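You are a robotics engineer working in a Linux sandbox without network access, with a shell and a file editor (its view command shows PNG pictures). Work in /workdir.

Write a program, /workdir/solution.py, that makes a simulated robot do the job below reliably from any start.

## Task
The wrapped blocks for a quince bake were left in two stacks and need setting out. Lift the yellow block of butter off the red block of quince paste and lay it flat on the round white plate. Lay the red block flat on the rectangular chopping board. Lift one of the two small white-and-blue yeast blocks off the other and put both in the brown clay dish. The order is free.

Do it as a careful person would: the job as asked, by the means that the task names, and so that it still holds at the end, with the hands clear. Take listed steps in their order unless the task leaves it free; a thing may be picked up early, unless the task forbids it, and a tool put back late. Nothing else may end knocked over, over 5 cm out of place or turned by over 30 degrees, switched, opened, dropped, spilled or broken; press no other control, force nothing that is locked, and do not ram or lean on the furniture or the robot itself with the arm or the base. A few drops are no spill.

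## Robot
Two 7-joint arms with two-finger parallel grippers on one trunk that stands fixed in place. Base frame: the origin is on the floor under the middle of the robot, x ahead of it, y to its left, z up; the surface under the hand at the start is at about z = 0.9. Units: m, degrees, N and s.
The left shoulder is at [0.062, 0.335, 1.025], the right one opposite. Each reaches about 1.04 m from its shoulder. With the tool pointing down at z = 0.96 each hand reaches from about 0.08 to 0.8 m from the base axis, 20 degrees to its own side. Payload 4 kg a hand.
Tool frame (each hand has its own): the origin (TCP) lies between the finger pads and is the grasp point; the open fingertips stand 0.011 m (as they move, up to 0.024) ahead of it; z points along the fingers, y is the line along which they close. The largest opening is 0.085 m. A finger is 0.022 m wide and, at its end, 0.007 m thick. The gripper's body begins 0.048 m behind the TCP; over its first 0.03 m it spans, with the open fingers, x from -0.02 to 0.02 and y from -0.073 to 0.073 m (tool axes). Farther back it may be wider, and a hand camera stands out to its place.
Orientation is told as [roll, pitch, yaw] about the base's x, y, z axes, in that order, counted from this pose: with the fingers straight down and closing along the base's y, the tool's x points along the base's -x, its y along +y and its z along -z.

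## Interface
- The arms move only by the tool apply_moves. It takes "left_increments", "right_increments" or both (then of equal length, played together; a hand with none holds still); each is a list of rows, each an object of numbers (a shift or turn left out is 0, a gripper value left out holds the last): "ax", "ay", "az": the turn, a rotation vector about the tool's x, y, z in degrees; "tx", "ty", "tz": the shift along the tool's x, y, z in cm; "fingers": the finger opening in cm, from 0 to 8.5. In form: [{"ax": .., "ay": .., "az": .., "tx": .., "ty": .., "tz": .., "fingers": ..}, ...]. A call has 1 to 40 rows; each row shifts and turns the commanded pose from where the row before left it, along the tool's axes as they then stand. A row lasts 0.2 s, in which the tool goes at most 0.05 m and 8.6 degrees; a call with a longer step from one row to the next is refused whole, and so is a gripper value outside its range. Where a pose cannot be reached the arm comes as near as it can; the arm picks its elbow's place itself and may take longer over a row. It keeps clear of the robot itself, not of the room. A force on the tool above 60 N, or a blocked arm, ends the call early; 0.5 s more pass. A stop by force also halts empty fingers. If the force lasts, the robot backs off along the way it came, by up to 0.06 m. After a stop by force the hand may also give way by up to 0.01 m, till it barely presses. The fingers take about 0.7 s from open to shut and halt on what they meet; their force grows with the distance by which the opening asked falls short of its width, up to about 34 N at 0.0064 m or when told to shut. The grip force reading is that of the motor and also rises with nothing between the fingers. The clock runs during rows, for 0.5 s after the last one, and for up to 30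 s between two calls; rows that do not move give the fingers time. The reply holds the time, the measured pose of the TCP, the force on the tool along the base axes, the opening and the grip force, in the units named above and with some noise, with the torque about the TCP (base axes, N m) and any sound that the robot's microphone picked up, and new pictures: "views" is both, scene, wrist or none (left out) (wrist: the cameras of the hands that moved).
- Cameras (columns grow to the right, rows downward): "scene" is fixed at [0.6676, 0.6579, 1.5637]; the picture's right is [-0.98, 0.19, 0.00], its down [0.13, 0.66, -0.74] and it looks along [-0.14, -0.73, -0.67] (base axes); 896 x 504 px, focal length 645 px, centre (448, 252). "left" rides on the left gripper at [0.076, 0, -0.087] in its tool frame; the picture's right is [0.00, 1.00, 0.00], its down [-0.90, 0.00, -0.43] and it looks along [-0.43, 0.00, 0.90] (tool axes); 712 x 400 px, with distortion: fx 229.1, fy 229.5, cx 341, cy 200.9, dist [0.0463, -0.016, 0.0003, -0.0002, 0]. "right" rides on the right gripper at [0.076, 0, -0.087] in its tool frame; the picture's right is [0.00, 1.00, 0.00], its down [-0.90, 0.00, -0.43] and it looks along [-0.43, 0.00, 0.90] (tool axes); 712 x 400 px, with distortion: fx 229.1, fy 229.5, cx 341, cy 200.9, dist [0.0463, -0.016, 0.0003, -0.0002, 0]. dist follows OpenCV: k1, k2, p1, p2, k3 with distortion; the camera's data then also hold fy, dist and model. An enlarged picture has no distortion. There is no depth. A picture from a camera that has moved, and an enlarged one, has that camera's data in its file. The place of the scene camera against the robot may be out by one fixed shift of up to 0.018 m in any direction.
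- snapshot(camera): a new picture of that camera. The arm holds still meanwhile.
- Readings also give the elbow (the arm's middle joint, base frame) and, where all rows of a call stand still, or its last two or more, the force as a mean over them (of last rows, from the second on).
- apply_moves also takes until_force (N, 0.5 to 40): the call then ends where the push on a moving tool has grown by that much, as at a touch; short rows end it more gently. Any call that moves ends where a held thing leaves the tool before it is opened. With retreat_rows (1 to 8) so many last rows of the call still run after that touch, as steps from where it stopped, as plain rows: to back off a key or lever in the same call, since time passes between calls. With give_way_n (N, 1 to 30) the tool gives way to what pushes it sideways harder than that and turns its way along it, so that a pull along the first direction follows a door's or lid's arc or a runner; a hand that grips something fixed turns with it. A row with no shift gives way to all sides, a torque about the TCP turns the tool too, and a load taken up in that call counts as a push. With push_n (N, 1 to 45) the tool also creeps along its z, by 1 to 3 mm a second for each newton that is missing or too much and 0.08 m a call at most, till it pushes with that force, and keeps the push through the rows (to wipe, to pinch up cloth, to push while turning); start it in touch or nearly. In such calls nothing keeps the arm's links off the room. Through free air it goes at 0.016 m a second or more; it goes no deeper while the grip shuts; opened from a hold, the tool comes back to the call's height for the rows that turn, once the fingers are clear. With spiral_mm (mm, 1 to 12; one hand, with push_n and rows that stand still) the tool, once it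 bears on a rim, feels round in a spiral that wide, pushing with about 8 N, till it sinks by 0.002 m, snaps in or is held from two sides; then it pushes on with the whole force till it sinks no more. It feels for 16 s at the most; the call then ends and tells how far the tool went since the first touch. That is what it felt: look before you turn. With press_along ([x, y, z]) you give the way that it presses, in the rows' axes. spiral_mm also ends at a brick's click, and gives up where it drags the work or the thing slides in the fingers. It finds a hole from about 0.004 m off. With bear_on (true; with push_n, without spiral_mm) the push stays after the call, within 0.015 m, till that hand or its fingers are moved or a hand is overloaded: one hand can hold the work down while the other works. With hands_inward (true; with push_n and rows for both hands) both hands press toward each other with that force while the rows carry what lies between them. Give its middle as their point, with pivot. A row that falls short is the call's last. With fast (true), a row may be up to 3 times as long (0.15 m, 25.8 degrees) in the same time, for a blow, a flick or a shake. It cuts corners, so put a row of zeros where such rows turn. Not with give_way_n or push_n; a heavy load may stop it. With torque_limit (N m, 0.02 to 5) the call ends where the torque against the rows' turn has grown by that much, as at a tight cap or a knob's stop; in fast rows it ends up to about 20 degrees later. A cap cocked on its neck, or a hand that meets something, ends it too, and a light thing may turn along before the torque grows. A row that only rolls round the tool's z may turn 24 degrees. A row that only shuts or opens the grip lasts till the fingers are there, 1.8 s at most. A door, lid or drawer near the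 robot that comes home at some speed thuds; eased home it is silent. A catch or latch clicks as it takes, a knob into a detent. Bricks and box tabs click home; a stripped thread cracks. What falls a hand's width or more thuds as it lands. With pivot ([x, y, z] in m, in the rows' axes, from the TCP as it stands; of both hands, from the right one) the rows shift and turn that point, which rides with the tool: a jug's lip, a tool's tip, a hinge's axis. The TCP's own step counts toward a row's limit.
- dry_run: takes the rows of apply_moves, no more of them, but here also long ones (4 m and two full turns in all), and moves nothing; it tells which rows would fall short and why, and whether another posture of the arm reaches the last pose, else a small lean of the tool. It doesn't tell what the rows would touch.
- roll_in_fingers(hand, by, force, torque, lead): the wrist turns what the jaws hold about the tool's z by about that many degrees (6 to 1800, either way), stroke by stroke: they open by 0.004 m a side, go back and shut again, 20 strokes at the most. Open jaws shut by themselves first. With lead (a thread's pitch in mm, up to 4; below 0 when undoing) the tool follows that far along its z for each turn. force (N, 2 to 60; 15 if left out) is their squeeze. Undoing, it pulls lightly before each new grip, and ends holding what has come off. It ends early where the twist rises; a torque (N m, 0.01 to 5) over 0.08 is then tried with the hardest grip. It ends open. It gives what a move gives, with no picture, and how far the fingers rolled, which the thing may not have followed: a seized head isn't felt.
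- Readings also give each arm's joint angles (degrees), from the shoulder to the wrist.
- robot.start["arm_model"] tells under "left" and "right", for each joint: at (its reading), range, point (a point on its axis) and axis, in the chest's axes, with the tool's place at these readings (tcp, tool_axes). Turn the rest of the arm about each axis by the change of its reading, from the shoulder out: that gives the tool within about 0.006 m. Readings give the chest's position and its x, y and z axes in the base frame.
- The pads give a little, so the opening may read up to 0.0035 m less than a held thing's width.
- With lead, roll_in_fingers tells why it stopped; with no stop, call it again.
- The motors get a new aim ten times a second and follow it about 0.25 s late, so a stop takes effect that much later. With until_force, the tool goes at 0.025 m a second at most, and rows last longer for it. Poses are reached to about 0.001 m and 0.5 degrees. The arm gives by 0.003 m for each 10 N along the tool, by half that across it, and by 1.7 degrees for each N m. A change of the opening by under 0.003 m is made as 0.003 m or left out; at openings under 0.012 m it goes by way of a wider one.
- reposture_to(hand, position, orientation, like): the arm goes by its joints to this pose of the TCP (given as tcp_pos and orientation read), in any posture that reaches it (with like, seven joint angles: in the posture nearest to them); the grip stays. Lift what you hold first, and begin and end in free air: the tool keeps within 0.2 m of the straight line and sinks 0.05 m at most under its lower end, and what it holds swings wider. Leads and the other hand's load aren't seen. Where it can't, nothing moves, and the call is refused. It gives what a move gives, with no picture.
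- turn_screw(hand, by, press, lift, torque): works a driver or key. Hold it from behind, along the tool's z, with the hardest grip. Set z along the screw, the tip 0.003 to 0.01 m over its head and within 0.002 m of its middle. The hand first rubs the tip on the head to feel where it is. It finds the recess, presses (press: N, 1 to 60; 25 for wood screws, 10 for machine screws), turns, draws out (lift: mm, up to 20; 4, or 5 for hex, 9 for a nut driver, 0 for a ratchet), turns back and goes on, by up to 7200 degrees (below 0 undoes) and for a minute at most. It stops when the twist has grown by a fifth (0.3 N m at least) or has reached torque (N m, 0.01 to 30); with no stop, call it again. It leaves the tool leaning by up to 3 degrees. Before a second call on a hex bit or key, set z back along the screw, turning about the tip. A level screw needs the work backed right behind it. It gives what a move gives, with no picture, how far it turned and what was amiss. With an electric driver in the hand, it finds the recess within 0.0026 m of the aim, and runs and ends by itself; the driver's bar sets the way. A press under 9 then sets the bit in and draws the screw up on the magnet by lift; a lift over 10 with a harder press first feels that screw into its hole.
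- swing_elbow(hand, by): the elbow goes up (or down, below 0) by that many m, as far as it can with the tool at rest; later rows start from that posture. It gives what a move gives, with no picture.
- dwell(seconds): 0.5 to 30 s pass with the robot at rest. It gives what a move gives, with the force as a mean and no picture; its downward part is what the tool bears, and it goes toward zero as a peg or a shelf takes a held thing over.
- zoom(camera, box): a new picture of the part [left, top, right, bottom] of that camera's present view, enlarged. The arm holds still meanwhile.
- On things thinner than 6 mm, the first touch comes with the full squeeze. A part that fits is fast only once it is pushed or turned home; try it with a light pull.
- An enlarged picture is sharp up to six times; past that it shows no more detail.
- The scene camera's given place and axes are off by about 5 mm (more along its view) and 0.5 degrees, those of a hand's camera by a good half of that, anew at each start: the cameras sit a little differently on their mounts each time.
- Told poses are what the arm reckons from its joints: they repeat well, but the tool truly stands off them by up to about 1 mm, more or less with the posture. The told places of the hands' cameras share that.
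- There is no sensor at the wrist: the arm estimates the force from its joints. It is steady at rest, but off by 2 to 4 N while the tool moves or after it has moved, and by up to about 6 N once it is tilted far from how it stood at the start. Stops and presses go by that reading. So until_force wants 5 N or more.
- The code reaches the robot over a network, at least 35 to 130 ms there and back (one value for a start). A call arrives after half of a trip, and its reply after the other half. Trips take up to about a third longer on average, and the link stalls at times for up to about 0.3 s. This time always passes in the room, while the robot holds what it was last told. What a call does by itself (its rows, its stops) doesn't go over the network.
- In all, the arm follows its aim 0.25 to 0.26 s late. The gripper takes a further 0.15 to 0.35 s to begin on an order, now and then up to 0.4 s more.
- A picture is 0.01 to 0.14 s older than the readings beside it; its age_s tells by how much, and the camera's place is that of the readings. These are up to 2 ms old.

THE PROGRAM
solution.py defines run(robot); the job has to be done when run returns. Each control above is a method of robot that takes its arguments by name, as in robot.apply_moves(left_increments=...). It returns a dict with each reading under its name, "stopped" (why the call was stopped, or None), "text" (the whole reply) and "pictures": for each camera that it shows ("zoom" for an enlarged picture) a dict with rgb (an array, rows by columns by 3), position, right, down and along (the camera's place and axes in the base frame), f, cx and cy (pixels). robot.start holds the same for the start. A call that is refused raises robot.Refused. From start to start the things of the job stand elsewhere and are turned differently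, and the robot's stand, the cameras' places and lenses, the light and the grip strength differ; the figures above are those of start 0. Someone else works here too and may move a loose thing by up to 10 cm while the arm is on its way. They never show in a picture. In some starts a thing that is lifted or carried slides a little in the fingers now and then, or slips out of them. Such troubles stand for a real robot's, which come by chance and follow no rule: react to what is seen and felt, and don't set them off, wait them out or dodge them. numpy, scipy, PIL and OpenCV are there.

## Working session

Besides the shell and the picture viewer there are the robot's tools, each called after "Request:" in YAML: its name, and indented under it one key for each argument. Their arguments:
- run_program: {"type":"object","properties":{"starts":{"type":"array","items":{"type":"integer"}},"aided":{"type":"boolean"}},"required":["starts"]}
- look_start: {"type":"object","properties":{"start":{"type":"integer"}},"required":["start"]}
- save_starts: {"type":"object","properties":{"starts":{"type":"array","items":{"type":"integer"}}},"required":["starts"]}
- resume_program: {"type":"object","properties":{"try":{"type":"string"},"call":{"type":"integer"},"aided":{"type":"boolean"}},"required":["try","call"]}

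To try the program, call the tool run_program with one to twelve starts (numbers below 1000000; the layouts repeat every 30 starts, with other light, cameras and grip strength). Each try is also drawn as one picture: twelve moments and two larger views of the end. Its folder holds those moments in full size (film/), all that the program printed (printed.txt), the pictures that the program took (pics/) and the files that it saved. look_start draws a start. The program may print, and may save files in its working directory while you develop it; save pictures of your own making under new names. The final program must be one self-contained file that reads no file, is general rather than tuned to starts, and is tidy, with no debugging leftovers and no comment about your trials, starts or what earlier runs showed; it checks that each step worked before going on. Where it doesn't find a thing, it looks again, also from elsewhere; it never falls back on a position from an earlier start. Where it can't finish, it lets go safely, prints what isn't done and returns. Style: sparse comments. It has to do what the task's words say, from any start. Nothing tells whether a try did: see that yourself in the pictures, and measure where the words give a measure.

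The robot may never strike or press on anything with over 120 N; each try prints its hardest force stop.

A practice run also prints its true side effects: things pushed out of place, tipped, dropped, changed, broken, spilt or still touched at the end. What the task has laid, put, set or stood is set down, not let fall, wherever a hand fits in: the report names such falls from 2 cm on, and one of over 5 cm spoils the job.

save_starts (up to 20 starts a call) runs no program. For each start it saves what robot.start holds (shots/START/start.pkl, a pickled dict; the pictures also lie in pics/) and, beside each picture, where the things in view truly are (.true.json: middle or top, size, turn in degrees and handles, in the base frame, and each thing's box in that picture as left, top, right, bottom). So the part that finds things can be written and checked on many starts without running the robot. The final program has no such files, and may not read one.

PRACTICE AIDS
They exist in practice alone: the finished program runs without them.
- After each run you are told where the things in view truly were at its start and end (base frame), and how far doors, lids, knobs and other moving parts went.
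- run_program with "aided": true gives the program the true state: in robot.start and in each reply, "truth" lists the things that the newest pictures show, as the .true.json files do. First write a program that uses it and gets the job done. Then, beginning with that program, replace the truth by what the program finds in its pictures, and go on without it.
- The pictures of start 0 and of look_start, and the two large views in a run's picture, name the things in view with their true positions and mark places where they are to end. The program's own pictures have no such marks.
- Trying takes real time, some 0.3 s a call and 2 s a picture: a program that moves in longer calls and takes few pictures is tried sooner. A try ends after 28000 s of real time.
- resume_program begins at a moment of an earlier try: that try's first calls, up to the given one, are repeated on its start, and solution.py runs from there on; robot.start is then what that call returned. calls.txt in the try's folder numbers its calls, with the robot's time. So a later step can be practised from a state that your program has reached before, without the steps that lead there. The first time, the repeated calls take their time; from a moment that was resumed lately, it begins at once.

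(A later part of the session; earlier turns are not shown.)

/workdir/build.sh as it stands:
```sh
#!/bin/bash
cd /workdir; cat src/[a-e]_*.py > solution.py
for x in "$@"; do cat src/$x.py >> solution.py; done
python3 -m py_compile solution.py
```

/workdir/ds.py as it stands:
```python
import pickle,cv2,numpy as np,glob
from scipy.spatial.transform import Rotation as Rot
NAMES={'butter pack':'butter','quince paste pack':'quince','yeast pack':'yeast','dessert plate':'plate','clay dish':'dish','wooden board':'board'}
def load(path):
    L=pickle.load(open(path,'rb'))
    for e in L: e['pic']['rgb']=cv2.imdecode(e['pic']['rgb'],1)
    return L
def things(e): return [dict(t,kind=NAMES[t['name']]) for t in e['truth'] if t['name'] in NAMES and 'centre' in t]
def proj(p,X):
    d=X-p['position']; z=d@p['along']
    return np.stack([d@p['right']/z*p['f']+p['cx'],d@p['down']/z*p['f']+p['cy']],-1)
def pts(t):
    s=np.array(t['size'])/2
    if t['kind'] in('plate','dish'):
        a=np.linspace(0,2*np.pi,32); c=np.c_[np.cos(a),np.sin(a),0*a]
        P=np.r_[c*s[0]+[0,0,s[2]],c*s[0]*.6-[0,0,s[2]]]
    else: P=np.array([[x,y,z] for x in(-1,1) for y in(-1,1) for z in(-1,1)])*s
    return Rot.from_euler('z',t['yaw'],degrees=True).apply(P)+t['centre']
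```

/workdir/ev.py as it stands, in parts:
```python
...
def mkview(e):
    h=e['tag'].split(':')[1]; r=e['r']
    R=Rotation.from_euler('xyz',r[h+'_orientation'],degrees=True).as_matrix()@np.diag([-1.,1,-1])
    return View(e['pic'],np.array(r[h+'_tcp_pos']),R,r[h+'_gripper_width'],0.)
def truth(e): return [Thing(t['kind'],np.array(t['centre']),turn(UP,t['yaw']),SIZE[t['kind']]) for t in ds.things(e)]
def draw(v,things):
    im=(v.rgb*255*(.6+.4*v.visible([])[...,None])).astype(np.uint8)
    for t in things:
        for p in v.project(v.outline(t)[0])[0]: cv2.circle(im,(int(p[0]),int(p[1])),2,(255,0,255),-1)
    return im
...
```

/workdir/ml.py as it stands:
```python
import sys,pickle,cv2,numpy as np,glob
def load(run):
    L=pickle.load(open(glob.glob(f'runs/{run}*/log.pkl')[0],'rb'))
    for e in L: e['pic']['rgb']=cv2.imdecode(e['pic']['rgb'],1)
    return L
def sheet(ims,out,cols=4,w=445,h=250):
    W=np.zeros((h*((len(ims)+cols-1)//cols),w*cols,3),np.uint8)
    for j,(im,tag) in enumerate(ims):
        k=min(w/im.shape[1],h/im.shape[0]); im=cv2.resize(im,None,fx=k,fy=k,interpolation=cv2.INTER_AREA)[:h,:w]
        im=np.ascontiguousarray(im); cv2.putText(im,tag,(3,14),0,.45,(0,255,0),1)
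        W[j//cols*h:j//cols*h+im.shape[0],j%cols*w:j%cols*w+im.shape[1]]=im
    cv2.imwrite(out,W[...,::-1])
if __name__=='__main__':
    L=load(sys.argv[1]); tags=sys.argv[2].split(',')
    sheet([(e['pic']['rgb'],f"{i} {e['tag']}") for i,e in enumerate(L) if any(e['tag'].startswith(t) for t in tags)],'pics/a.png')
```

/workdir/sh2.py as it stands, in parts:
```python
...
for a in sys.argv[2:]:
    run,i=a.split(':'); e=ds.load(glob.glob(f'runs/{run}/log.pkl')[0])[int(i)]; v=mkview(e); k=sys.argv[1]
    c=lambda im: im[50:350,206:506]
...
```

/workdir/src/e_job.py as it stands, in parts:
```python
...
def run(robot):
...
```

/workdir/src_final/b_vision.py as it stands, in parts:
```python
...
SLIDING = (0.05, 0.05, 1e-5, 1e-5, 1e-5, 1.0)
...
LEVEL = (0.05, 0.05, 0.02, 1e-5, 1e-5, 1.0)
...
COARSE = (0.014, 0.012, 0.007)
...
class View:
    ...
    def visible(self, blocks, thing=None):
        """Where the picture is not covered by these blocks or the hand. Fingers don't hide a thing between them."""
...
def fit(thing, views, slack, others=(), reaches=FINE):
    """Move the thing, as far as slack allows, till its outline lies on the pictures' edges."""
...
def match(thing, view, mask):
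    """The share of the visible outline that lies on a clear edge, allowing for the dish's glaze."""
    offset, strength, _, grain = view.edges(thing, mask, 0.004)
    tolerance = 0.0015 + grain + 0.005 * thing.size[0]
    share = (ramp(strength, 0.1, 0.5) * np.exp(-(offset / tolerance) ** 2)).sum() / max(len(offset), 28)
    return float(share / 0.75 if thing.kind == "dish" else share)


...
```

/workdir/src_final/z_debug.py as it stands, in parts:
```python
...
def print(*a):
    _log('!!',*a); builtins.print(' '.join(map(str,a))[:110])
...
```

```bash
cd /workdir && md5sum solution.py && ls runs/023_start23/pics | head -60 | tr '\n' ' '; ./build.sh z_debug; cat ev.py | head -40
```

```text
08e97b13f179cbda120cacd9726a54c0  solution.py
000_left.json 000_left.png 000_right.json 000_right.png 000_scene.json 000_scene.png 007_zoom.json 007_zoom.png 008_zoom.json 008_zoom.png 011_zoom.json 011_zoom.png 013_zoom.json 013_zoom.png 016_zoom.json 016_zoom.png 020_zoom.json 020_zoom.png 024_zoom.json 024_zoom.png 026_zoom.json 026_zoom.png 031_zoom.json 031_zoom.png 037_zoom.json 037_zoom.png 039_zoom.json 039_zoom.png 042_zoom.json 042_zoom.png 044_zoom.json 044_zoom.png 048_zoom.json 048_zoom.png 051_zoom.json 051_zoom.png 055_zoom.json 055_zoom.png 058_zoom.json 058_zoom.png 062_zoom.json 062_zoom.png 068_zoom.json 068_zoom.png 071_zoom.json 071_zoom.png 075_zoom.json 075_zoom.png 080_zoom.json 080_zoom.png 084_zoom.json 084_zoom.png 087_zoom.json 087_zoom.png 089_zoom.json 089_zoom.png 095_zoom.json 095_zoom.png 098_zoom.json 098_zoom.png import sys,time
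exec(open('src/a_head.py').read()+open('src/b_vision.py').read())
import ds,glob
def mkview(e):
    h=e['tag'].split(':')[1]; r=e['r']
    R=Rotation.from_euler('xyz',r[h+'_orientation'],degrees=True).as_matrix()@np.diag([-1.,1,-1])
    return View(e['pic'],np.array(r[h+'_tcp_pos']),R,r[h+'_gripper_width'],0.)
def truth(e): return [Thing(t['kind'],np.array(t['centre']),turn(UP,t['yaw']),SIZE[t['kind']]) for t in ds.things(e)]
def draw(v,things):
    im=(v.rgb*255*(.6+.4*v.visible([])[...,None])).astype(np.uint8)
    for t in things:
        for p in v.project(v.outline(t)[0])[0]: cv2.circle(im,(int(p[0]),int(p[1])),2,(255,0,255),-1)
    return im
if __name__=='__main__':
  bad=[];stats={}
  for f in sorted(glob.glob('runs/00[45]*/log.pkl')):
    if 'start11' in f: continue
    L=ds.load(f)
    for i,e in enumerate(L):
        tag=e['tag']
        if not tag.startswith(tuple(sys.argv[1].split(','))) or ':' not in tag: continue
        v=mkview(e); T=truth(e); h=tag.split(':')[1]; tcp=np.array(e['r'][h+'_tcp_pos'])
        if tag.startswith('survey'): kinds=['butter','quince','plate','board'] if h=='left' else ['yeast','dish']
        elif tag.startswith('over'): kinds=[min([t for t in T if t.kind not in PLACE_OF],key=lambda t:apart(t.pos,tcp)).kind]
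        else: kinds=[min([t for t in T if t.kind in PLACE_OF],key=lambda t:apart(t.pos,v.eye)-t.pos[2]*.2).kind]
        for k in kinds:
            c=[t for t in T if t.kind==k]
            if not c: continue
            t=min(c,key=lambda t:apart(t.pos,v.eye)-t.pos[2]*.2)
            others=[o for o in T if o is not t and not(o.kind=='yeast' and k=='yeast' and apart(o.pos,t.pos)<.01)]
            t0=time.time()
            G=guesses(k,[v],(.62,.05) if tag.startswith('survey') else v.eye,.6 if tag.startswith('survey') else .2,others)
            F=[fit(g,[v],LEVEL if k in PLACE_OF else SLIDING,others) for g in G]
            if not F: print(f,i,tag,k,'NONE'); continue
            b=max(F,key=lambda x:x.match); rest=[x.match for x in F if apart(x.pos,b.pos)>.03]
            d=(b.pos-t.pos)*1000; d[2]=(b.top-t.top)*1000
            dy=(bearing(b.rot[:,0] if b.upright_axis!=0 else b.rot[:,1])-bearing(t.rot[:,0])+45)%90-45 if k not in PROFILE else 0
            stats.setdefault((tag.split(':')[0],k),[]).append([*d,dy,b.match,max(rest+[0]),time.time()-t0])
            if np.hypot(*d[:2])>6 or b.match<.7 or max(rest+[0])>b.match-.15: print(f[5:16],i,tag,k,d.round(1),round(dy),round(b.match,2),round(max(rest+[0]),2),b.size,b.upright_axis); bad.append((draw(v,[b]),f'{f[5:16]} {i} {k} {b.match:.2f}'))
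  np.set_printoptions(suppress=True,precision=2,linewidth=200)
```

View /workdir/runs/023_start23/film.png

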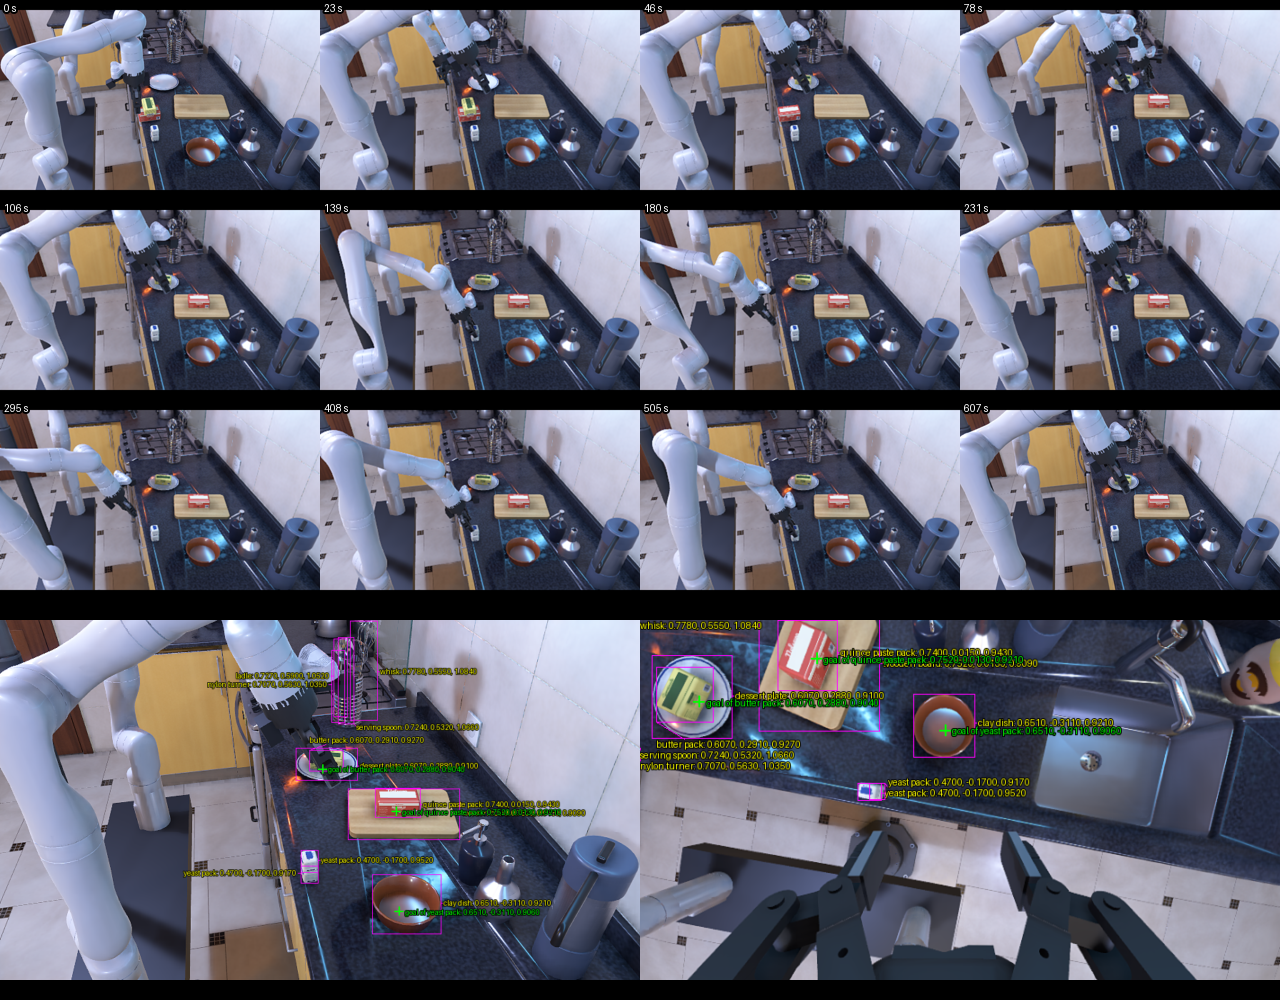

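Request:
run_program:
  starts: [23,28,25]
  aided: true

```text
start 23: the program ran to its end; ended at 621 s after 450 calls; force stops 0; side effects: none; picture: runs/024_start23/film.png
truly, at the start (base frame, m): butter pack middle [0.47, -0.01, 0.97], turned -90.0 degrees; dessert plate top [0.607, 0.288, 0.904], turned 57.0 degrees; quince paste pack middle [0.47, -0.01, 0.925], turned 0.0 degrees; wooden board middle [0.752, 0.013, 0.909], turned 168.0 degrees; yeast pack middle [0.47, -0.17, 0.952], turned -90.0 degrees; clay dish top [0.651, -0.311, 0.906], turned -68.0 degrees; yeast pack middle [0.47, -0.17, 0.917], turned -90.0 degrees; dessert plate middle [0.607, 0.288, 0.91], turned 57.0 degrees; clay dish middle [0.651, -0.311, 0.921], turned -68.0 degrees; soap pump middle [0.824, -0.25, 1.054], slid to -0.0 (shut 0.0, open 0.018)
truly, at the end (base frame, m): butter pack middle [0.607, 0.29, 0.927], turned -15.0 degrees; dessert plate top [0.607, 0.288, 0.904], turned 57.0 degrees; quince paste pack middle [0.74, 0.015, 0.943], turned -12.0 degrees; wooden board middle [0.752, 0.013, 0.909], turned 168.0 degrees; yeast pack middle [0.47, -0.17, 0.952], turned -90.0 degrees; clay dish top [0.651, -0.311, 0.906], turned -68.0 degrees; yeast pack middle [0.47, -0.17, 0.917], turned -90.0 degrees; serving spoon middle [0.724, 0.532, 1.066], turned -119.0 degrees; nylon turner middle [0.707, 0.563, 1.035], turned -179.0 degrees; ladle middle [0.727, 0.59, 1.052], turned 118.0 degrees; dessert plate middle [0.607, 0.288, 0.91], turned 57.0 degrees; clay dish middle [0.651, -0.311, 0.921], turned -68.0 degrees; whisk middle [0.778, 0.555, 1.084], turned -14.0 degrees
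truly, parts that move: soap pump slides from 0 (shut) to 18 (open) mm: -0 at the start, -0 to -0 on the way, -0 at the end; wide top drawer slides from 0 (shut) to 400 (open) mm: 0 at the start, 0 to 0 on the way, 0 at the end; wide middle drawer slides from 0 (shut) to 400 (open) mm: 0 at the start, 0 to 0 on the way, 0 at the end
first yeast: it is not where it was
first yeast: it is not where it was
first yeast: it is not where it was
first yeast: it is not where it was
first yeast: it is not where it was
first yeast: it is not where it was
first yeast: it is not where it was
second yeast: the second yeast is not to be seen
second yeast: the second yeast is not to be seen
first yeast: it is not where it was
first yeast: it is not where it was
first yeast: it is not where it was
first yeast: it is not where it was
first yeast: it is not where it was
first yeast: it is not where it was
first yeast: it is not where it was
second yeast: the second yeast is not to be seen
second yeast: the second yeast is not to be seen
first yeast: it is not where it was
first yeast: it is not where it was
first yeast: it is not where it was
first yeast: it is not where it was
first yeast: it is not where it was
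first yeast: it is not where it was
first yeast: it is not where it was
second yeast: the second yeast is not to be seen
second yeast: the second yeast is not to be seen
Not set out: first yeast, second yeast

start 28: the program ran to its end; ended at 190 s after 134 calls; force stops 0; side effects: none; picture: runs/024_start28/film.png
truly, at the start (base frame, m): butter pack middle [0.5, 0.157, 0.97], turned -90.0 degrees; dessert plate top [0.475, 0.448, 0.904], turned -92.0 degrees; quince paste pack middle [0.5, 0.157, 0.925], turned 0.0 degrees; wooden board middle [0.723, 0.132, 0.909], turned 84.0 degrees; yeast pack middle [0.5, -0.003, 0.952], turned -90.0 degrees; clay dish top [0.698, -0.32, 0.906], turned 72.0 degrees; yeast pack middle [0.5, -0.003, 0.917], turned -90.0 degrees; clay dish middle [0.698, -0.32, 0.921], turned 72.0 degrees; soap pump middle [0.854, -0.083, 1.054], slid to -0.0 (shut 0.0, open 0.018); dessert plate middle [0.475, 0.448, 0.91], turned -92.0 degrees; soap dispenser middle [0.864, -0.079, 0.961], turned -70.0 degrees
truly, at the end (base frame, m): butter pack middle [0.474, 0.451, 0.927], turned 0.0 degrees; dessert plate top [0.475, 0.448, 0.904], turned -92.0 degrees; quince paste pack middle [0.723, 0.135, 0.943], turned -6.0 degrees; wooden board middle [0.723, 0.132, 0.909], turned 84.0 degrees; yeast pack middle [0.722, -0.323, 0.923], turned 180.0 degrees; clay dish top [0.698, -0.32, 0.906], turned 72.0 degrees; yeast pack middle [0.675, -0.322, 0.923], turned 180.0 degrees; dessert plate middle [0.475, 0.448, 0.91], turned -92.0 degrees
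truly, parts that move: soap pump slides from 0 (shut) to 18 (open) mm: -0 at the start, -0 to -0 on the way, -0 at the end; wide top drawer slides from 0 (shut) to 400 (open) mm: 0 at the start, 0 to 0 on the way, 0 at the end; front right burner knob turns from 0 (shut) to 170 (open) degrees: 0 at the start, 0 to 0 on the way, 0 at the end; wide middle drawer slides from 0 (shut) to 400 (open) mm: 0 at the start, 0 to 0 on the way, 0 at the end; tap temperature collar turns from 0 (shut) to 60 (open) degrees: 0 at the start, 0 to 0 on the way, 0 at the end; tap lever turns from 0 (shut) to 28 (open) degrees: -0 at the start, -0 to -0 on the way, -0 at the end
second yeast: the first yeast is not where it was
All four blocks are set out.

start 25: the program ran to its end; ended at 197 s after 161 calls; force stops 0; side effects: none; picture: runs/024_start25/film.png
truly, at the start (base frame, m): butter pack middle [0.507, 0.04, 0.97], turned -90.0 degrees; dessert plate top [0.693, 0.392, 0.904], turned -75.0 degrees; quince paste pack middle [0.507, 0.04, 0.925], turned 0.0 degrees; wooden board middle [0.763, 0.093, 0.909], turned 88.0 degrees; yeast pack middle [0.507, -0.12, 0.952], turned -90.0 degrees; clay dish top [0.591, -0.309, 0.906], turned 133.0 degrees; yeast pack middle [0.507, -0.12, 0.917], turned -90.0 degrees; clay dish middle [0.591, -0.309, 0.921], turned 133.0 degrees; dessert plate middle [0.693, 0.392, 0.91], turned -75.0 degrees
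truly, at the end (base frame, m): butter pack middle [0.69, 0.392, 0.929], turned 0.0 degrees; dessert plate top [0.692, 0.392, 0.904], turned -75.0 degrees; quince paste pack middle [0.764, 0.093, 0.943], turned -2.0 degrees; wooden board middle [0.764, 0.093, 0.909], turned 88.0 degrees; yeast pack middle [0.614, -0.308, 0.923], turned -90.0 degrees; clay dish top [0.591, -0.309, 0.906], turned 133.0 degrees; yeast pack middle [0.565, -0.309, 0.923], turned -90.0 degrees; clay dish middle [0.591, -0.309, 0.921], turned 133.0 degrees
truly, parts that move: wide top drawer slides from 0 (shut) to 400 (open) mm: 0 at the start, 0 to 0 on the way, 0 at the end; soap pump slides from 0 (shut) to 18 (open) mm: -0 at the start, -0 to -0 on the way, -0 at the end; wide middle drawer slides from 0 (shut) to 400 (open) mm: 0 at the start, 0 to 0 on the way, 0 at the end; water filter lever turns from 0 (shut) to 80 (open) degrees: 0 at the start, 0 to 0 on the way, 0 at the end; tap lever turns from 0 (shut) to 28 (open) degrees: -0 at the start, -0 to -0 on the way, -0 at the end
quince: it has slipped out
All four blocks are set out.
```

```bash
cd /workdir && ./build.sh && md5sum solution.py && awk '/set_out \[.first/{c++} c==1' runs/024_start23/log.txt | grep -v "cpu" | sed 's/ F \[.*//' | cut -c1-150 | head -70; echo; grep "survey" runs/024_start23/log.txt | head -12 | cut -c1-150
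```

```text
08e97b13f179cbda120cacd9726a54c0  solution.py
>> set_out ['first yeast']
   mv l 12  t 79.5 [0.4632, 0.3516, 1.3171] [0.5, 23.3, 170.2] w 0.0853 0.0
   mv r 9  t 82.1 [0.3546, -0.1768, 1.0387] [-0.1, 24.9, -151.8] w 0.0853 0.1
   pic 20 ['locate'] [194, 19, 573, 232]
   mv r 9  t 84.7 [0.4656, -0.3505, 1.3206] [0.0, 23.1, -169.9] w 0.0853 0.1
   repost right [103.9, -2.8, 110.4, 58.5, -4.1, 98.4, 15.8] -> [107.3, -2.3, 114.8, 58.5, -5.0, 98.6, 16.4] 90.4 [0.4648, -0.3497, 1.3203] None
   mv r 9  t 92.7 [0.4221, -0.1843, 1.038] [0.4, 25.1, -157.3] w 0.0853 0.1
   pic 21 ['locate'] [149, 77, 528, 289]
     cand yeast [ 0.4691 -0.1711  0.9515] up2 tilt0 yaw180 m0.93 | err [-0.9 -1.1 -0.5] true yaw-90 tilt0
     cand yeast [ 0.4692 -0.1711  0.9512] up2 tilt0 yaw180 m0.93 | err [-0.8 -1.1 -0.8] true yaw-90 tilt0
     cand yeast [ 0.4691 -0.1711  0.9511] up2 tilt0 yaw-180 m0.85 | err [-0.9 -1.1 -0.9] true yaw-90 tilt0
   locate  yeast [ 0.4691 -0.1711  0.9525] up2 tilt0 yaw180 m0.93 | err [-0.9 -1.1  0.5] true yaw-90 tilt0 
>> pick ['first yeast']
   mv r 1  t 94.6 [0.4221, -0.1839, 1.0384] [0.3, 25.1, -157.2] w 0.0704 0.1
   mv r 4  t 95.9 [0.45, -0.171, 0.9994] [0.1, 24.6, 179.8] w 0.0704 0.1
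   pic 22 ['seen_by'] [122, 95, 560, 341]
   seen_by  yeast [ 0.4689 -0.1697  0.9525] up2 tilt0 yaw179 m0.84 | err [-1.1  0.3  0.5] true yaw-90 tilt0 ['trim', 0.3, -1.7]
   mv r 1  t 96.8 [0.4514, -0.1693, 0.9986] [0.1, 25.3, 179.4] w 0.0704 0.0
   mv r 8 8 t 98.9 [0.4653, -0.1695, 0.9646] [-0.5, 24.8, 178.7] w 0.0704 0.2
   pic 23 ['seen_by'] [62, 85, 622, 400]
!! first yeast: it is not where it was
   mv r 6  t 100.8 [0.3572, -0.1809, 1.0582] [0.6, 25.2, -151.9] w 0.0704 0.1
   pic 24 ['locate'] [188, 13, 582, 235]
   mv r 9  t 103.4 [0.4669, -0.3522, 1.3187] [-0.3, 22.9, -170.5] w 0.0704 0.1
   repost right [120.5, -2.3, 129.5, 58.3, -5.8, 98.5, 17.0] -> [103.1, -1.6, 111.7, 59.1, -5.9, 98.1, 16.9] 109.8 [0.4644, -0.3494, 1.3199] None
   mv r 8  t 112.1 [0.4236, -0.1895, 1.0591] [-0.1, 24.7, -158.1] w 0.0704 0.0
   pic 25 ['locate'] [143, 70, 537, 291]
     cand yeast [ 0.4688 -0.1709  0.9532] up2 tilt0 yaw180 m0.94 | err [-1.2 -0.9  1.2] true yaw-90 tilt0
     cand yeast [ 0.4688 -0.1709  0.9534] up2 tilt0 yaw180 m0.94 | err [-1.2 -0.9  1.4] true yaw-90 tilt0
     cand yeast [ 0.4688 -0.1709  0.9531] up2 tilt0 yaw180 m0.86 | err [-1.2 -0.9  1.1] true yaw-90 tilt0
   locate  yeast [ 0.4688 -0.1709  0.9525] up2 tilt0 yaw180 m0.94 | err [-1.2 -0.9  0.5] true yaw-90 tilt0 
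>> pick ['first yeast']
   mv r 1  t 113.5 [0.4234, -0.1892, 1.0591] [-0.3, 24.8, -158.1] w 0.0704 0.0
   mv r 4  t 115.0 [0.4497, -0.1719, 0.9997] [0.4, 24.9, -179.9] w 0.0704 0.1
   pic 26 ['seen_by'] [121, 96, 558, 341]
   seen_by  yeast [ 0.4688 -0.1696  0.9525] up2 tilt0 yaw179 m0.91 | err [-1.2  0.4  0.5] true yaw-90 tilt0 ['trim', 0.3, -1.3]
   mv r 1  t 115.8 [0.4501, -0.1683, 0.9979] [-0.2, 25.0, 179.4] w 0.0704 0.1
   mv r 8 8 t 118.0 [0.4663, -0.1703, 0.9645] [-0.1, 25.0, 179.4] w 0.0704 0.2
   pic 27 ['seen_by'] [60, 84, 621, 400]
!! first yeast: it is not where it was
   mv r 6  t 119.8 [0.3569, -0.181, 1.0586] [0.2, 25.4, -152.1] w 0.0704 0.1
   pic 28 ['locate'] [188, 14, 582, 235]
   mv r 9  t 122.3 [0.4656, -0.3493, 1.3205] [-0.1, 22.4, -170.1] w 0.0704 0.0
   repost right [116.9, -3.1, 123.6, 57.5, -4.1, 99.3, 15.7] -> [104.6, -2.4, 111.8, 58.7, -4.7, 98.4, 16.0] 128.6 [0.4649, -0.3497, 1.3202] None
   mv r 8  t 131.6 [0.4246, -0.189, 1.0593] [0.0, 25.1, -157.8] w 0.0704 0.0
   pic 29 ['locate'] [143, 72, 536, 293]
     cand yeast [ 0.4688 -0.1711  0.9523] up2 tilt0 yaw179 m0.94 | err [-1.2 -1.1  0.3] true yaw-90 tilt0
     cand yeast [ 0.4689 -0.1711  0.952 ] up2 tilt0 yaw179 m0.94 | err [-1.1 -1.1  0. ] true yaw-90 tilt0
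     cand yeast [ 0.469  -0.1711  0.9518] up2 tilt0 yaw179 m0.86 | err [-1.  -1.1 -0.2] true yaw-90 tilt0
   locate  yeast [ 0.4688 -0.1711  0.9525] up2 tilt0 yaw179 m0.94 | err [-1.2 -1.1  0.5] true yaw-90 tilt0 
>> pick ['first yeast']
   mv r 1  t 133.8 [0.4245, -0.1886, 1.0581] [0.0, 25.1, -157.8] w 0.0704 0.0
   mv r 4  t 135.1 [0.4495, -0.1721, 1.0001] [0.2, 24.7, 179.3] w 0.0704 0.1
   pic 30 ['seen_by'] [121, 95, 557, 340]
   seen_by  yeast [ 0.469  -0.1696  0.9525] up2 tilt0 yaw179 m0.87 | err [-1.   0.4  0.5] true yaw-90 tilt0 ['trim', 0.3, -1.2]
   mv r 1  t 136.0 [0.4504, -0.1689, 0.9982] [0.3, 25.2, 180.0] w 0.0704 0.0
   mv r 8 8 t 138.1 [0.466, -0.1703, 0.9646] [-0.2, 25.3, 179.2] w 0.0704 0.0
   pic 31 ['seen_by'] [60, 85, 621, 400]
!! first yeast: it is not where it was
   mv r 6  t 140.0 [0.357, -0.1802, 1.0592] [-0.5, 24.8, -152.8] w 0.0704 0.0
   pic 32 ['locate'] [189, 12, 584, 234]
   mv r 9  t 143.2 [0.465, -0.3488, 1.321] [0.1, 23.3, -170.0] w 0.0704 0.0
   repost right [116.6, -1.6, 125.9, 58.6, -6.3, 98.4, 17.4] -> [105.1, -2.2, 112.6, 58.8, -5.0, 98.2, 16.1] 150.2 [0.4654, -0.3498, 1.32] None
   mv r 8  t 152.5 [0.4225, -0.1899, 1.0581] [0.4, 24.8, -157.5] w 0.0704 0.0
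   pic 33 ['locate'] [142, 68, 537, 290]
     cand yeast [ 0.4691 -0.1709  0.9528] up2 tilt0 yaw180 m0.94 | err [-0.9 -0.9  0.8] true yaw-90 tilt0
     cand yeast [ 0.4691 -0.1709  0.9528] up2 tilt0 yaw180 m0.94 | err [-0.9 -0.9  0.8] true yaw-90 tilt0
     cand yeast [ 0.469  -0.1709  0.9526] up2 tilt0 yaw180 m0.86 | err [-1.  -0.9  0.6] true yaw-90 tilt0
   locate  yeast [ 0.469  -0.1709  0.9525] up2 tilt0 yaw180 m0.94 | err [-1.  -0.9  0.5] true yaw-90 tilt0 
>> pick ['first yeast']

   pic 0 ['survey'] [90, 1, 589, 281]
   pic 1 ['survey'] [92, 2, 589, 281]
  survey plate plate [0.606  0.2914 0.9075] up2 tilt0 yaw86 m0.78 | err [-1.   3.4 -2.5] true yaw57 tilt0
  survey board board [0.7507 0.0169 0.9085] up2 tilt0 yaw-102 m0.79 | err [-1.3  3.9 -0.5] true yaw168 tilt0
  survey dish dish [ 0.6485 -0.3104  0.92  ] up2 tilt0 yaw90 m1.04 | err [-2.5  0.6 -1. ] true yaw-68 tilt0
  survey butter butter [ 0.4712 -0.0067  0.97  ] up2 tilt0 yaw-180 m0.90 | err [1.2 3.3 0. ] true yaw-90 tilt0
  survey first yeast yeast [ 0.4663 -0.1638  0.923 ] up0 tilt0 yaw83 m0.75 | err [-3.7  6.2  6. ] true yaw-90 tilt0
   pic 71 ['survey'] [91, 1, 589, 281]
   pic 72 ['survey'] [92, 2, 589, 281]
  survey plate plate [0.6062 0.2903 0.9075] up2 tilt0 yaw88 m0.97 | err [-0.8  2.3 -2.5] true yaw57 tilt0
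  survey board board [0.7516 0.0147 0.9085] up2 tilt0 yaw-102 m0.99 | err [-0.4  1.7 -0.5] true yaw168 tilt0
  survey dish dish [ 0.6485 -0.3104  0.92  ] up2 tilt0 yaw90 m1.04 | err [-2.5  0.6 -1. ] true yaw-68 tilt0
```

```bash
cd /workdir && awk '/set_out \[.second/{c++} c==1' runs/024_start28/log.txt | grep -v "cpu\|   mv" | cut -c1-150 | head -60
```

```text
>> set_out ['second yeast']
   pic 29 ['locate'] [196, 25, 564, 232]
   pic 30 ['locate'] [158, 79, 527, 286]
     cand yeast [ 0.5001 -0.007   0.9183] up2 tilt0 yaw179 m0.96 | err [ 0.1 -4.   1.3] true yaw-90 tilt0
     cand yeast [ 0.5001 -0.007   0.9181] up2 tilt0 yaw179 m0.95 | err [ 0.1 -4.   1.1] true yaw-90 tilt0
     cand yeast [ 0.5004 -0.0071  0.9163] up0 tilt17 yaw87 m0.88 | err [ 0.4 -4.1 -0.7] true yaw-90 tilt0
   locate  yeast [ 0.5001 -0.007   0.9175] up2 tilt0 yaw179 m0.96 | err [ 0.1 -4.   0.5] true yaw-90 tilt0 
>> pick ['second yeast']
   pic 31 ['seen_by'] [124, 94, 560, 339]
   seen_by  yeast [ 0.5008 -0.005   0.9175] up2 tilt0 yaw179 m0.99 | err [ 0.8 -2.   0.5] true yaw-90 tilt0 ['trim', 3.7, 0.6]
   pic 32 ['seen_by'] [62, 84, 623, 400]
   seen_by  yeast [ 0.501  -0.0049  0.9175] up2 tilt0 yaw179 m0.95 | err [ 1.  -1.9  0.5] true yaw-90 tilt0 ['trim', 3.7, -0.4]
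   pic 33 ['remember'] [0, 11, 691, 400]
>> put ['second yeast']
   pic 34 ['check_load'] [0, 11, 691, 400]
   in-hand best 0.83 at [2. 3.] unslid 0.82
   refit True dish [ 0.6974 -0.3235  0.92  ] up2 tilt0 yaw90 m1.14 | err [-0.6 -3.5 -1. ] true yaw72 tilt0 
   refit False yeast [ 0.7213 -0.3267  0.9235] up2 tilt0 yaw-91 m0.78 | err [-0.7 -3.7  0.5] true yaw180 tilt0 
   check_load  yeast [ 0.6704 -0.3222  0.9949] up2 tilt0 yaw90 m0.95 | err [-1.6 -0.2  0.9] true yaw180 tilt0 
!! second yeast: the first yeast is not where it was
   pic 35 ['locate'] [196, 24, 565, 232]
   pic 36 ['locate'] [154, 78, 526, 287]
     cand yeast [ 0.5015 -0.008   0.917 ] up2 tilt0 yaw178 m0.94 | err [ 0.5 -4.   0. ] true yaw-91 tilt0
     cand yeast [ 0.5014 -0.0081  0.917 ] up2 tilt0 yaw179 m0.93 | err [ 0.4 -4.1  0. ] true yaw-91 tilt0
     cand yeast [ 0.5018 -0.0111  0.9134] up0 tilt0 yaw88 m0.74 | err [ 0.8 -7.1 -3.6] true yaw-91 tilt0
   locate  yeast [ 0.5015 -0.008   0.9175] up2 tilt0 yaw178 m0.94 | err [ 0.5 -4.   0.5] true yaw-91 tilt0 
   pic 37 ['locate'] [192, 19, 572, 232]
   pic 38 ['locate'] [152, 77, 530, 290]
     cand yeast [ 0.7208 -0.3261  0.9255] up2 tilt0 yaw89 m0.79 | err [-1.2 -3.1  2.5] true yaw180 tilt0
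     cand yeast [ 0.7208 -0.3261  0.9257] up2 tilt0 yaw-91 m0.79 | err [-1.2 -3.1  2.7] true yaw180 tilt0
     cand yeast [ 0.7205 -0.3261  0.9265] up0 tilt15 yaw89 m0.77 | err [-1.5 -3.1  3.5] true yaw180 tilt0
   refit True dish [ 0.6968 -0.323   0.92  ] up2 tilt0 yaw90 m1.22 | err [-1.2 -3.  -1. ] true yaw72 tilt0 
   locate  yeast [ 0.7208 -0.3261  0.9235] up2 tilt0 yaw89 m0.79 | err [-1.2 -3.1  0.5] true yaw180 tilt0 
>> pick ['second yeast']
   pic 39 ['seen_by'] [122, 95, 560, 341]
   seen_by  yeast [ 0.5029 -0.0059  0.9175] up2 tilt0 yaw178 m0.98 | err [ 1.9 -1.9  0.5] true yaw-91 tilt0 ['trim', 3.7, 0.5]
   pic 40 ['seen_by'] [63, 84, 624, 400]
   seen_by  yeast [ 0.502  -0.0065  0.9175] up2 tilt0 yaw178 m0.94 | err [ 1.  -2.5  0.5] true yaw-91 tilt0 ['trim', 3.7, -0.4]
   pic 41 ['remember'] [0, 11, 691, 400]
>> put ['second yeast']
   pic 42 ['check_load'] [0, 11, 691, 400]
   in-hand best 0.88 at [ 3. -2.] unslid 0.88
   refit True dish [ 0.6973 -0.3229  0.92  ] up2 tilt0 yaw94 m1.16 | err [-0.7 -2.9 -1. ] true yaw72 tilt0 
   refit True yeast [ 0.7207 -0.3263  0.9235] up2 tilt0 yaw90 m0.61 | err [-1.3 -3.3  0.5] true yaw180 tilt0 
   check_load  yeast [ 0.6726 -0.3231  0.9941] up2 tilt0 yaw90 m0.94 | err [-2.4 -0.1  0.1] true yaw180 tilt0 
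   pic 43 ['check_load'] [0, 11, 691, 400]
   in-hand best 0.90 at [ 3. -1.] unslid 0.90
   refit True dish [ 0.6976 -0.3226  0.92  ] up2 tilt0 yaw102 m0.94 | err [-0.4 -2.6 -1. ] true yaw72 tilt0 
   refit True yeast [ 0.7223 -0.3263  0.9235] up2 tilt0 yaw89 m0.86 | err [ 0.3 -3.3  0.5] true yaw180 tilt0 
   check_load  yeast [ 0.6718 -0.3223  0.9238] up2 tilt0 yaw90 m0.94 | err [-2.2 -0.3 -0.2] true yaw180 tilt0 
   pic 44 ['locate'] [191, 19, 570, 231]
   pic 45 ['locate'] [151, 76, 531, 290]
     cand yeast [ 0.6735 -0.3251  0.9247] up2 tilt0 yaw89 m0.81 | err [-1.5 -3.1  1.7] true yaw180 tilt0
     cand yeast [ 0.6711 -0.3248  0.93  ] up0 tilt0 yaw89 m0.71 | err [-3.9 -2.8  7. ] true yaw180 tilt0
     cand yeast [ 0.6711 -0.3248  0.93  ] up0 tilt0 yaw179 m0.71 | err [-3.9 -2.8  7. ] true yaw180 tilt0
   refit True dish [ 0.6967 -0.3233  0.92  ] up2 tilt0 yaw95 m1.05 | err [-1.3 -3.3 -1. ] true yaw72 tilt0 
   refit True yeast [ 0.7215 -0.3268  0.9235] up2 tilt0 yaw89 m0.76 | err [-0.5 -3.8  0.5] true yaw180 tilt0 
   locate  yeast [ 0.6735 -0.325   0.9235] up2 tilt0 yaw89 m0.81 | err [-1.5 -3.   0.5] true yaw180 tilt0 
   pic 46 ['survey'] [93, 3, 590, 282]
   pic 47 ['survey'] [92, 1, 589, 281]
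```

```bash
cd /workdir && python3 - <<'E'
from ev import *
import ml
ims=[]
for run,idx in(('024_start23',(22,23)),('024_start28',(34,))):
    L=ds.load(f'runs/{run}/log.pkl')
    for i in idx:
        e=L[i]; v=mkview(e); T=[t for t in truth(e) if t.kind=='yeast']
        ims+=[(draw(v,T if run.endswith('28') else [max(T,key=lambda t:t.pos[2])]),f'{run} {i} {e["tag"]}'),(np.repeat((v.colours['yeast']*255).astype(np.uint8)[...,None],3,2),'yeast colour')]
ml.sheet(ims,'pics/b23.png',2,712,400)
L=ds.load('runs/024_start23/log.pkl'); v=mkview(L[23]); t=max([t for t in truth(L[23]) if t.kind=='yeast'],key=lambda t:t.pos[2])
f=fit(fit(t,[v],SLIDING,[],COARSE[1:]),[v],LEVEL,[]); print(f.pos-t.pos,f.match,match(t,v,v.visible([],t)))
E
```

```text
[-0.0019942   0.00011552 -0.00186417] 0.41705090794108857 0.3543101921656689
```

View /workdir/pics/b23.png

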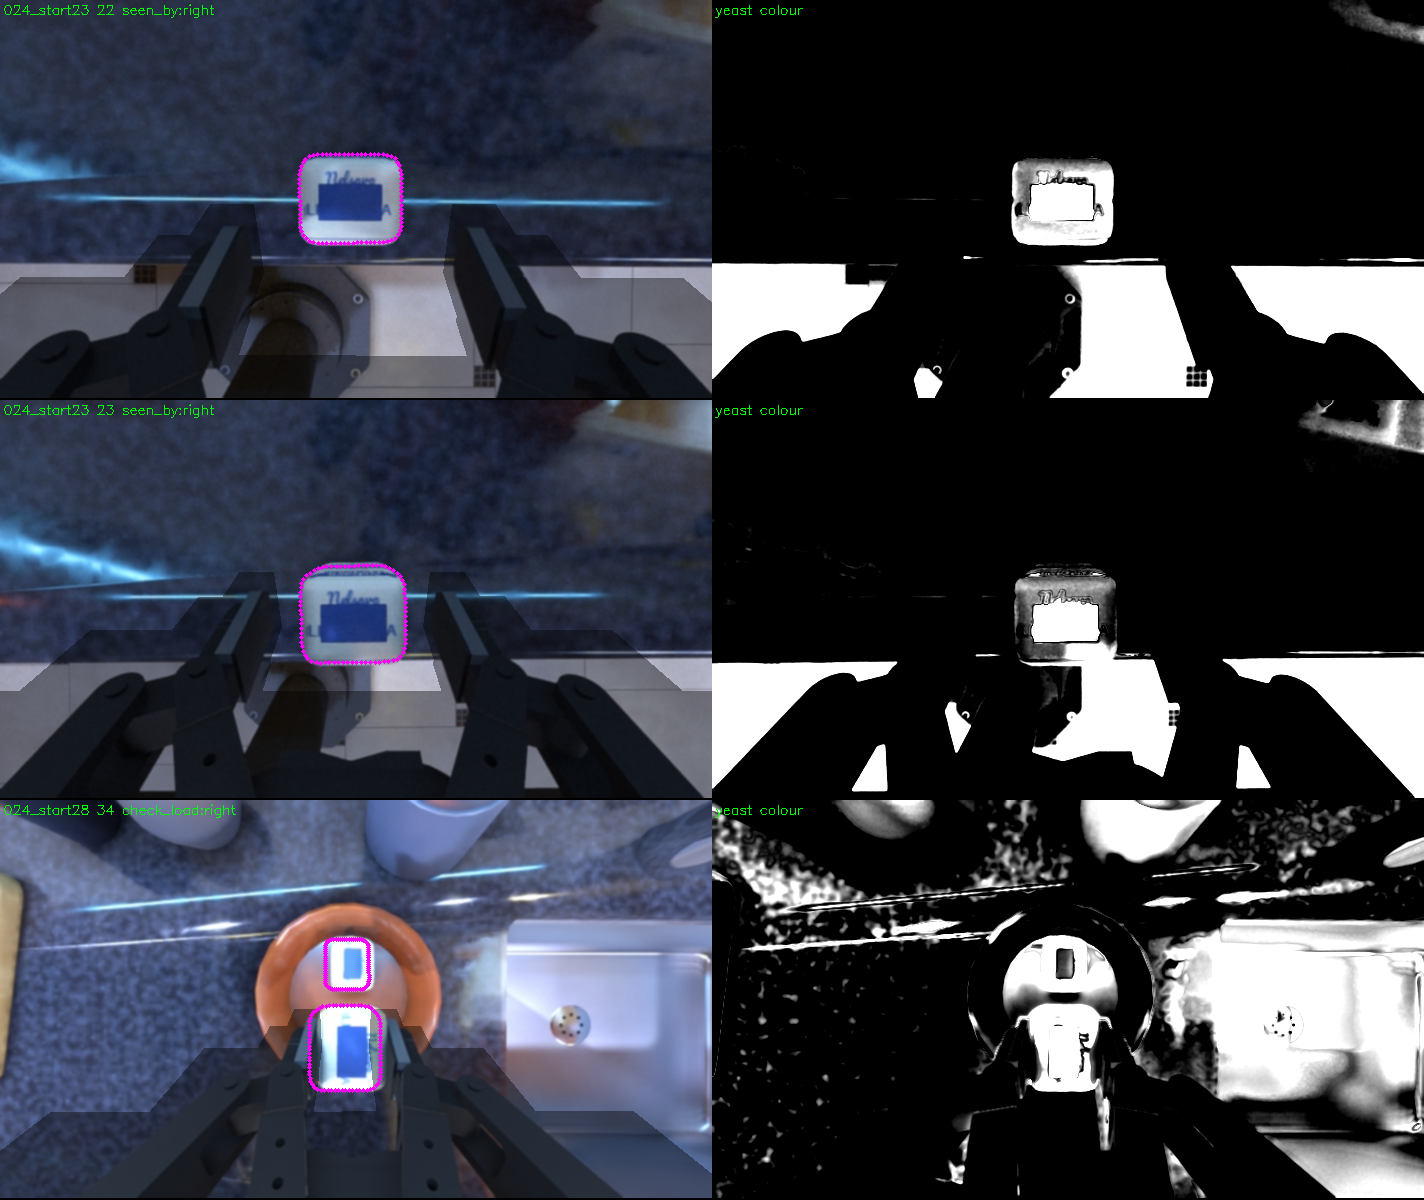

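```bash
cd /workdir && cat ds.py; ls runs | cut -c1-3 | uniq -c | tr '\n' ' '; nproc; python3 - <<'E'
import glob,re,collections,numpy as np
D=collections.defaultdict(list)
for f in sorted(glob.glob('runs/0[12]*/log.txt')):
    run=f.split('/')[1]
    if run[:3] in('010','017','018'): continue
    n=0
    for l in open(f):
        if l.startswith('>> pick'): n=0
        m=re.match(r'\s+(seen_by|locate|refit True|survey [a-z ]+?)\s+(butter|quince|yeast|plate|dish|board) \[.* m([\d.]+)',l)
        if m:
            tag=m[1].split()[0]
            if tag=='seen_by': n+=1; tag+=str(n)
            D[tag,m[2]].append((float(m[3]),run))
        if 'refit False' in l: D['refit False',l.split()[2]].append((0,run))
for k in sorted(D):
    v=sorted(D[k]); print(k,len(v),np.percentile([x[0] for x in v],[1,5,50]).round(2),[(a,b[1:].replace('_start',':')) for a,b in v[:4]])
E
```

```text
import pickle,cv2,numpy as np,glob
from scipy.spatial.transform import Rotation as Rot
NAMES={'butter pack':'butter','quince paste pack':'quince','yeast pack':'yeast','dessert plate':'plate','clay dish':'dish','wooden board':'board'}
def load(path):
    L=pickle.load(open(path,'rb'))
    for e in L: e['pic']['rgb']=cv2.imdecode(e['pic']['rgb'],1)
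    return L
def things(e): return [dict(t,kind=NAMES[t['name']]) for t in e['truth'] if t['name'] in NAMES and 'centre' in t]
def proj(p,X):
    d=X-p['position']; z=d@p['along']
    return np.stack([d@p['right']/z*p['f']+p['cx'],d@p['down']/z*p['f']+p['cy']],-1)
def pts(t):
    s=np.array(t['size'])/2
    if t['kind'] in('plate','dish'):
        a=np.linspace(0,2*np.pi,32); c=np.c_[np.cos(a),np.sin(a),0*a]
        P=np.r_[c*s[0]+[0,0,s[2]],c*s[0]*.6-[0,0,s[2]]]
    else: P=np.array([[x,y,z] for x in(-1,1) for y in(-1,1) for z in(-1,1)])*s
    return Rot.from_euler('z',t['yaw'],degrees=True).apply(P)+t['centre']
      1 002       1 003       1 004      12 005       1 006       2 007       2 008       4 009      10 010      11 011       6 012       6 013      12 014       8 015       4 016       4 017       3 018      10 019      10 020       4 021       3 022      10 023       3 024 2
('locate', 'board') 1 [0.98 0.98 0.98] [(0.98, '15:75')]
('locate', 'butter') 169 [0.72 0.76 0.96] [(0.7, '12:35'), (0.71, '12:35'), (0.72, '12:35'), (0.72, '12:35')]
('locate', 'dish') 1 [1.04 1.04 1.04] [(1.04, '16:90')]
('locate', 'quince') 194 [0.71 0.75 0.96] [(0.7, '12:48'), (0.71, '12:48'), (0.71, '12:48'), (0.71, '12:48')]
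('locate', 'yeast') 364 [0.75 0.81 0.96] [(0.72, '15:77'), (0.73, '12:39'), (0.74, '15:78'), (0.74, '21:137')]
('refit', 'board') 242 [0.72 0.96 1.  ] [(0.6, '15:78'), (0.69, '16:94'), (0.7, '16:94'), (0.75, '16:94')]
('refit', 'butter') 8 [0.66 0.66 0.67] [(0.66, '12:35'), (0.66, '12:35'), (0.66, '12:35'), (0.67, '12:35')]
('refit', 'dish') 461 [0.76 0.89 1.16] [(0.57, '14:63'), (0.67, '16:90'), (0.72, '19:123'), (0.73, '16:98')]
('refit', 'plate') 221 [0.78 0.84 0.96] [(0.68, '11:10'), (0.78, '11:10'), (0.78, '14:70'), (0.78, '15:77')]
('refit', 'quince') 14 [0.77 0.79 0.85] [(0.77, '12:35'), (0.8, '12:35'), (0.81, '12:35'), (0.82, '12:35')]
('refit', 'yeast') 206 [0.7  0.8  0.94] [(0.56, '14:62'), (0.61, '24:28'), (0.7, '14:62'), (0.73, '12:39')]
('refit False', 'board') 1 [0. 0. 0.] [(0, '15:75')]
('refit False', 'butter') 1 [0. 0. 0.] [(0, '12:35')]
('refit False', 'dish') 1 [0. 0. 0.] [(0, '16:90')]
('refit False', 'plate') 1 [0. 0. 0.] [(0, '11:13')]
('refit False', 'yeast') 2 [0. 0. 0.] [(0, '16:90'), (0, '24:28')]
('seen_by1', 'butter') 96 [0.82 0.92 0.99] [(0.78, '12:35'), (0.82, '12:35'), (0.82, '15:72'), (0.83, '15:72')]
('seen_by1', 'quince') 109 [0.73 0.74 0.99] [(0.68, '12:48'), (0.73, '12:48'), (0.74, '12:48'), (0.74, '12:48')]
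('seen_by1', 'yeast') 208 [0.85 0.88 0.99] [(0.76, '19:123'), (0.84, '24:23'), (0.85, '24:23'), (0.85, '24:23')]
('seen_by2', 'butter') 96 [0.94 0.97 0.99] [(0.93, '11:0'), (0.94, '15:72'), (0.96, '14:61'), (0.96, '15:72')]
('seen_by2', 'quince') 106 [0.87 0.9  0.97] [(0.64, '12:48'), (0.87, '19:120'), (0.88, '15:78'), (0.89, '21:133')]
('seen_by2', 'yeast') 187 [0.72 0.78 0.91] [(0.69, '15:74'), (0.69, '16:91'), (0.72, '15:75'), (0.75, '14:62')]
('survey', 'board') 139 [0.74 0.79 0.98] [(0.7, '14:68'), (0.74, '11:18'), (0.74, '16:90'), (0.76, '11:10')]
('survey', 'butter') 140 [0.7  0.81 0.93] [(0.68, '12:35'), (0.69, '14:61'), (0.72, '12:35'), (0.73, '16:91')]
('survey', 'dish') 139 [0.59 0.66 1.08] [(0.52, '11:0'), (0.57, '11:18'), (0.63, '19:123'), (0.64, '12:39')]
('survey', 'plate') 139 [0.73 0.78 0.93] [(0.71, '14:67'), (0.73, '14:64'), (0.73, '19:127'), (0.74, '13:48')]
('survey', 'quince') 71 [0.75 0.84 0.96] [(0.73, '12:48'), (0.76, '12:48'), (0.82, '21:133'), (0.83, '12:35')]
('survey', 'yeast') 208 [0.73 0.79 0.91] [(0.72, '15:77'), (0.73, '12:39'), (0.73, '16:91'), (0.74, '15:78')]
```

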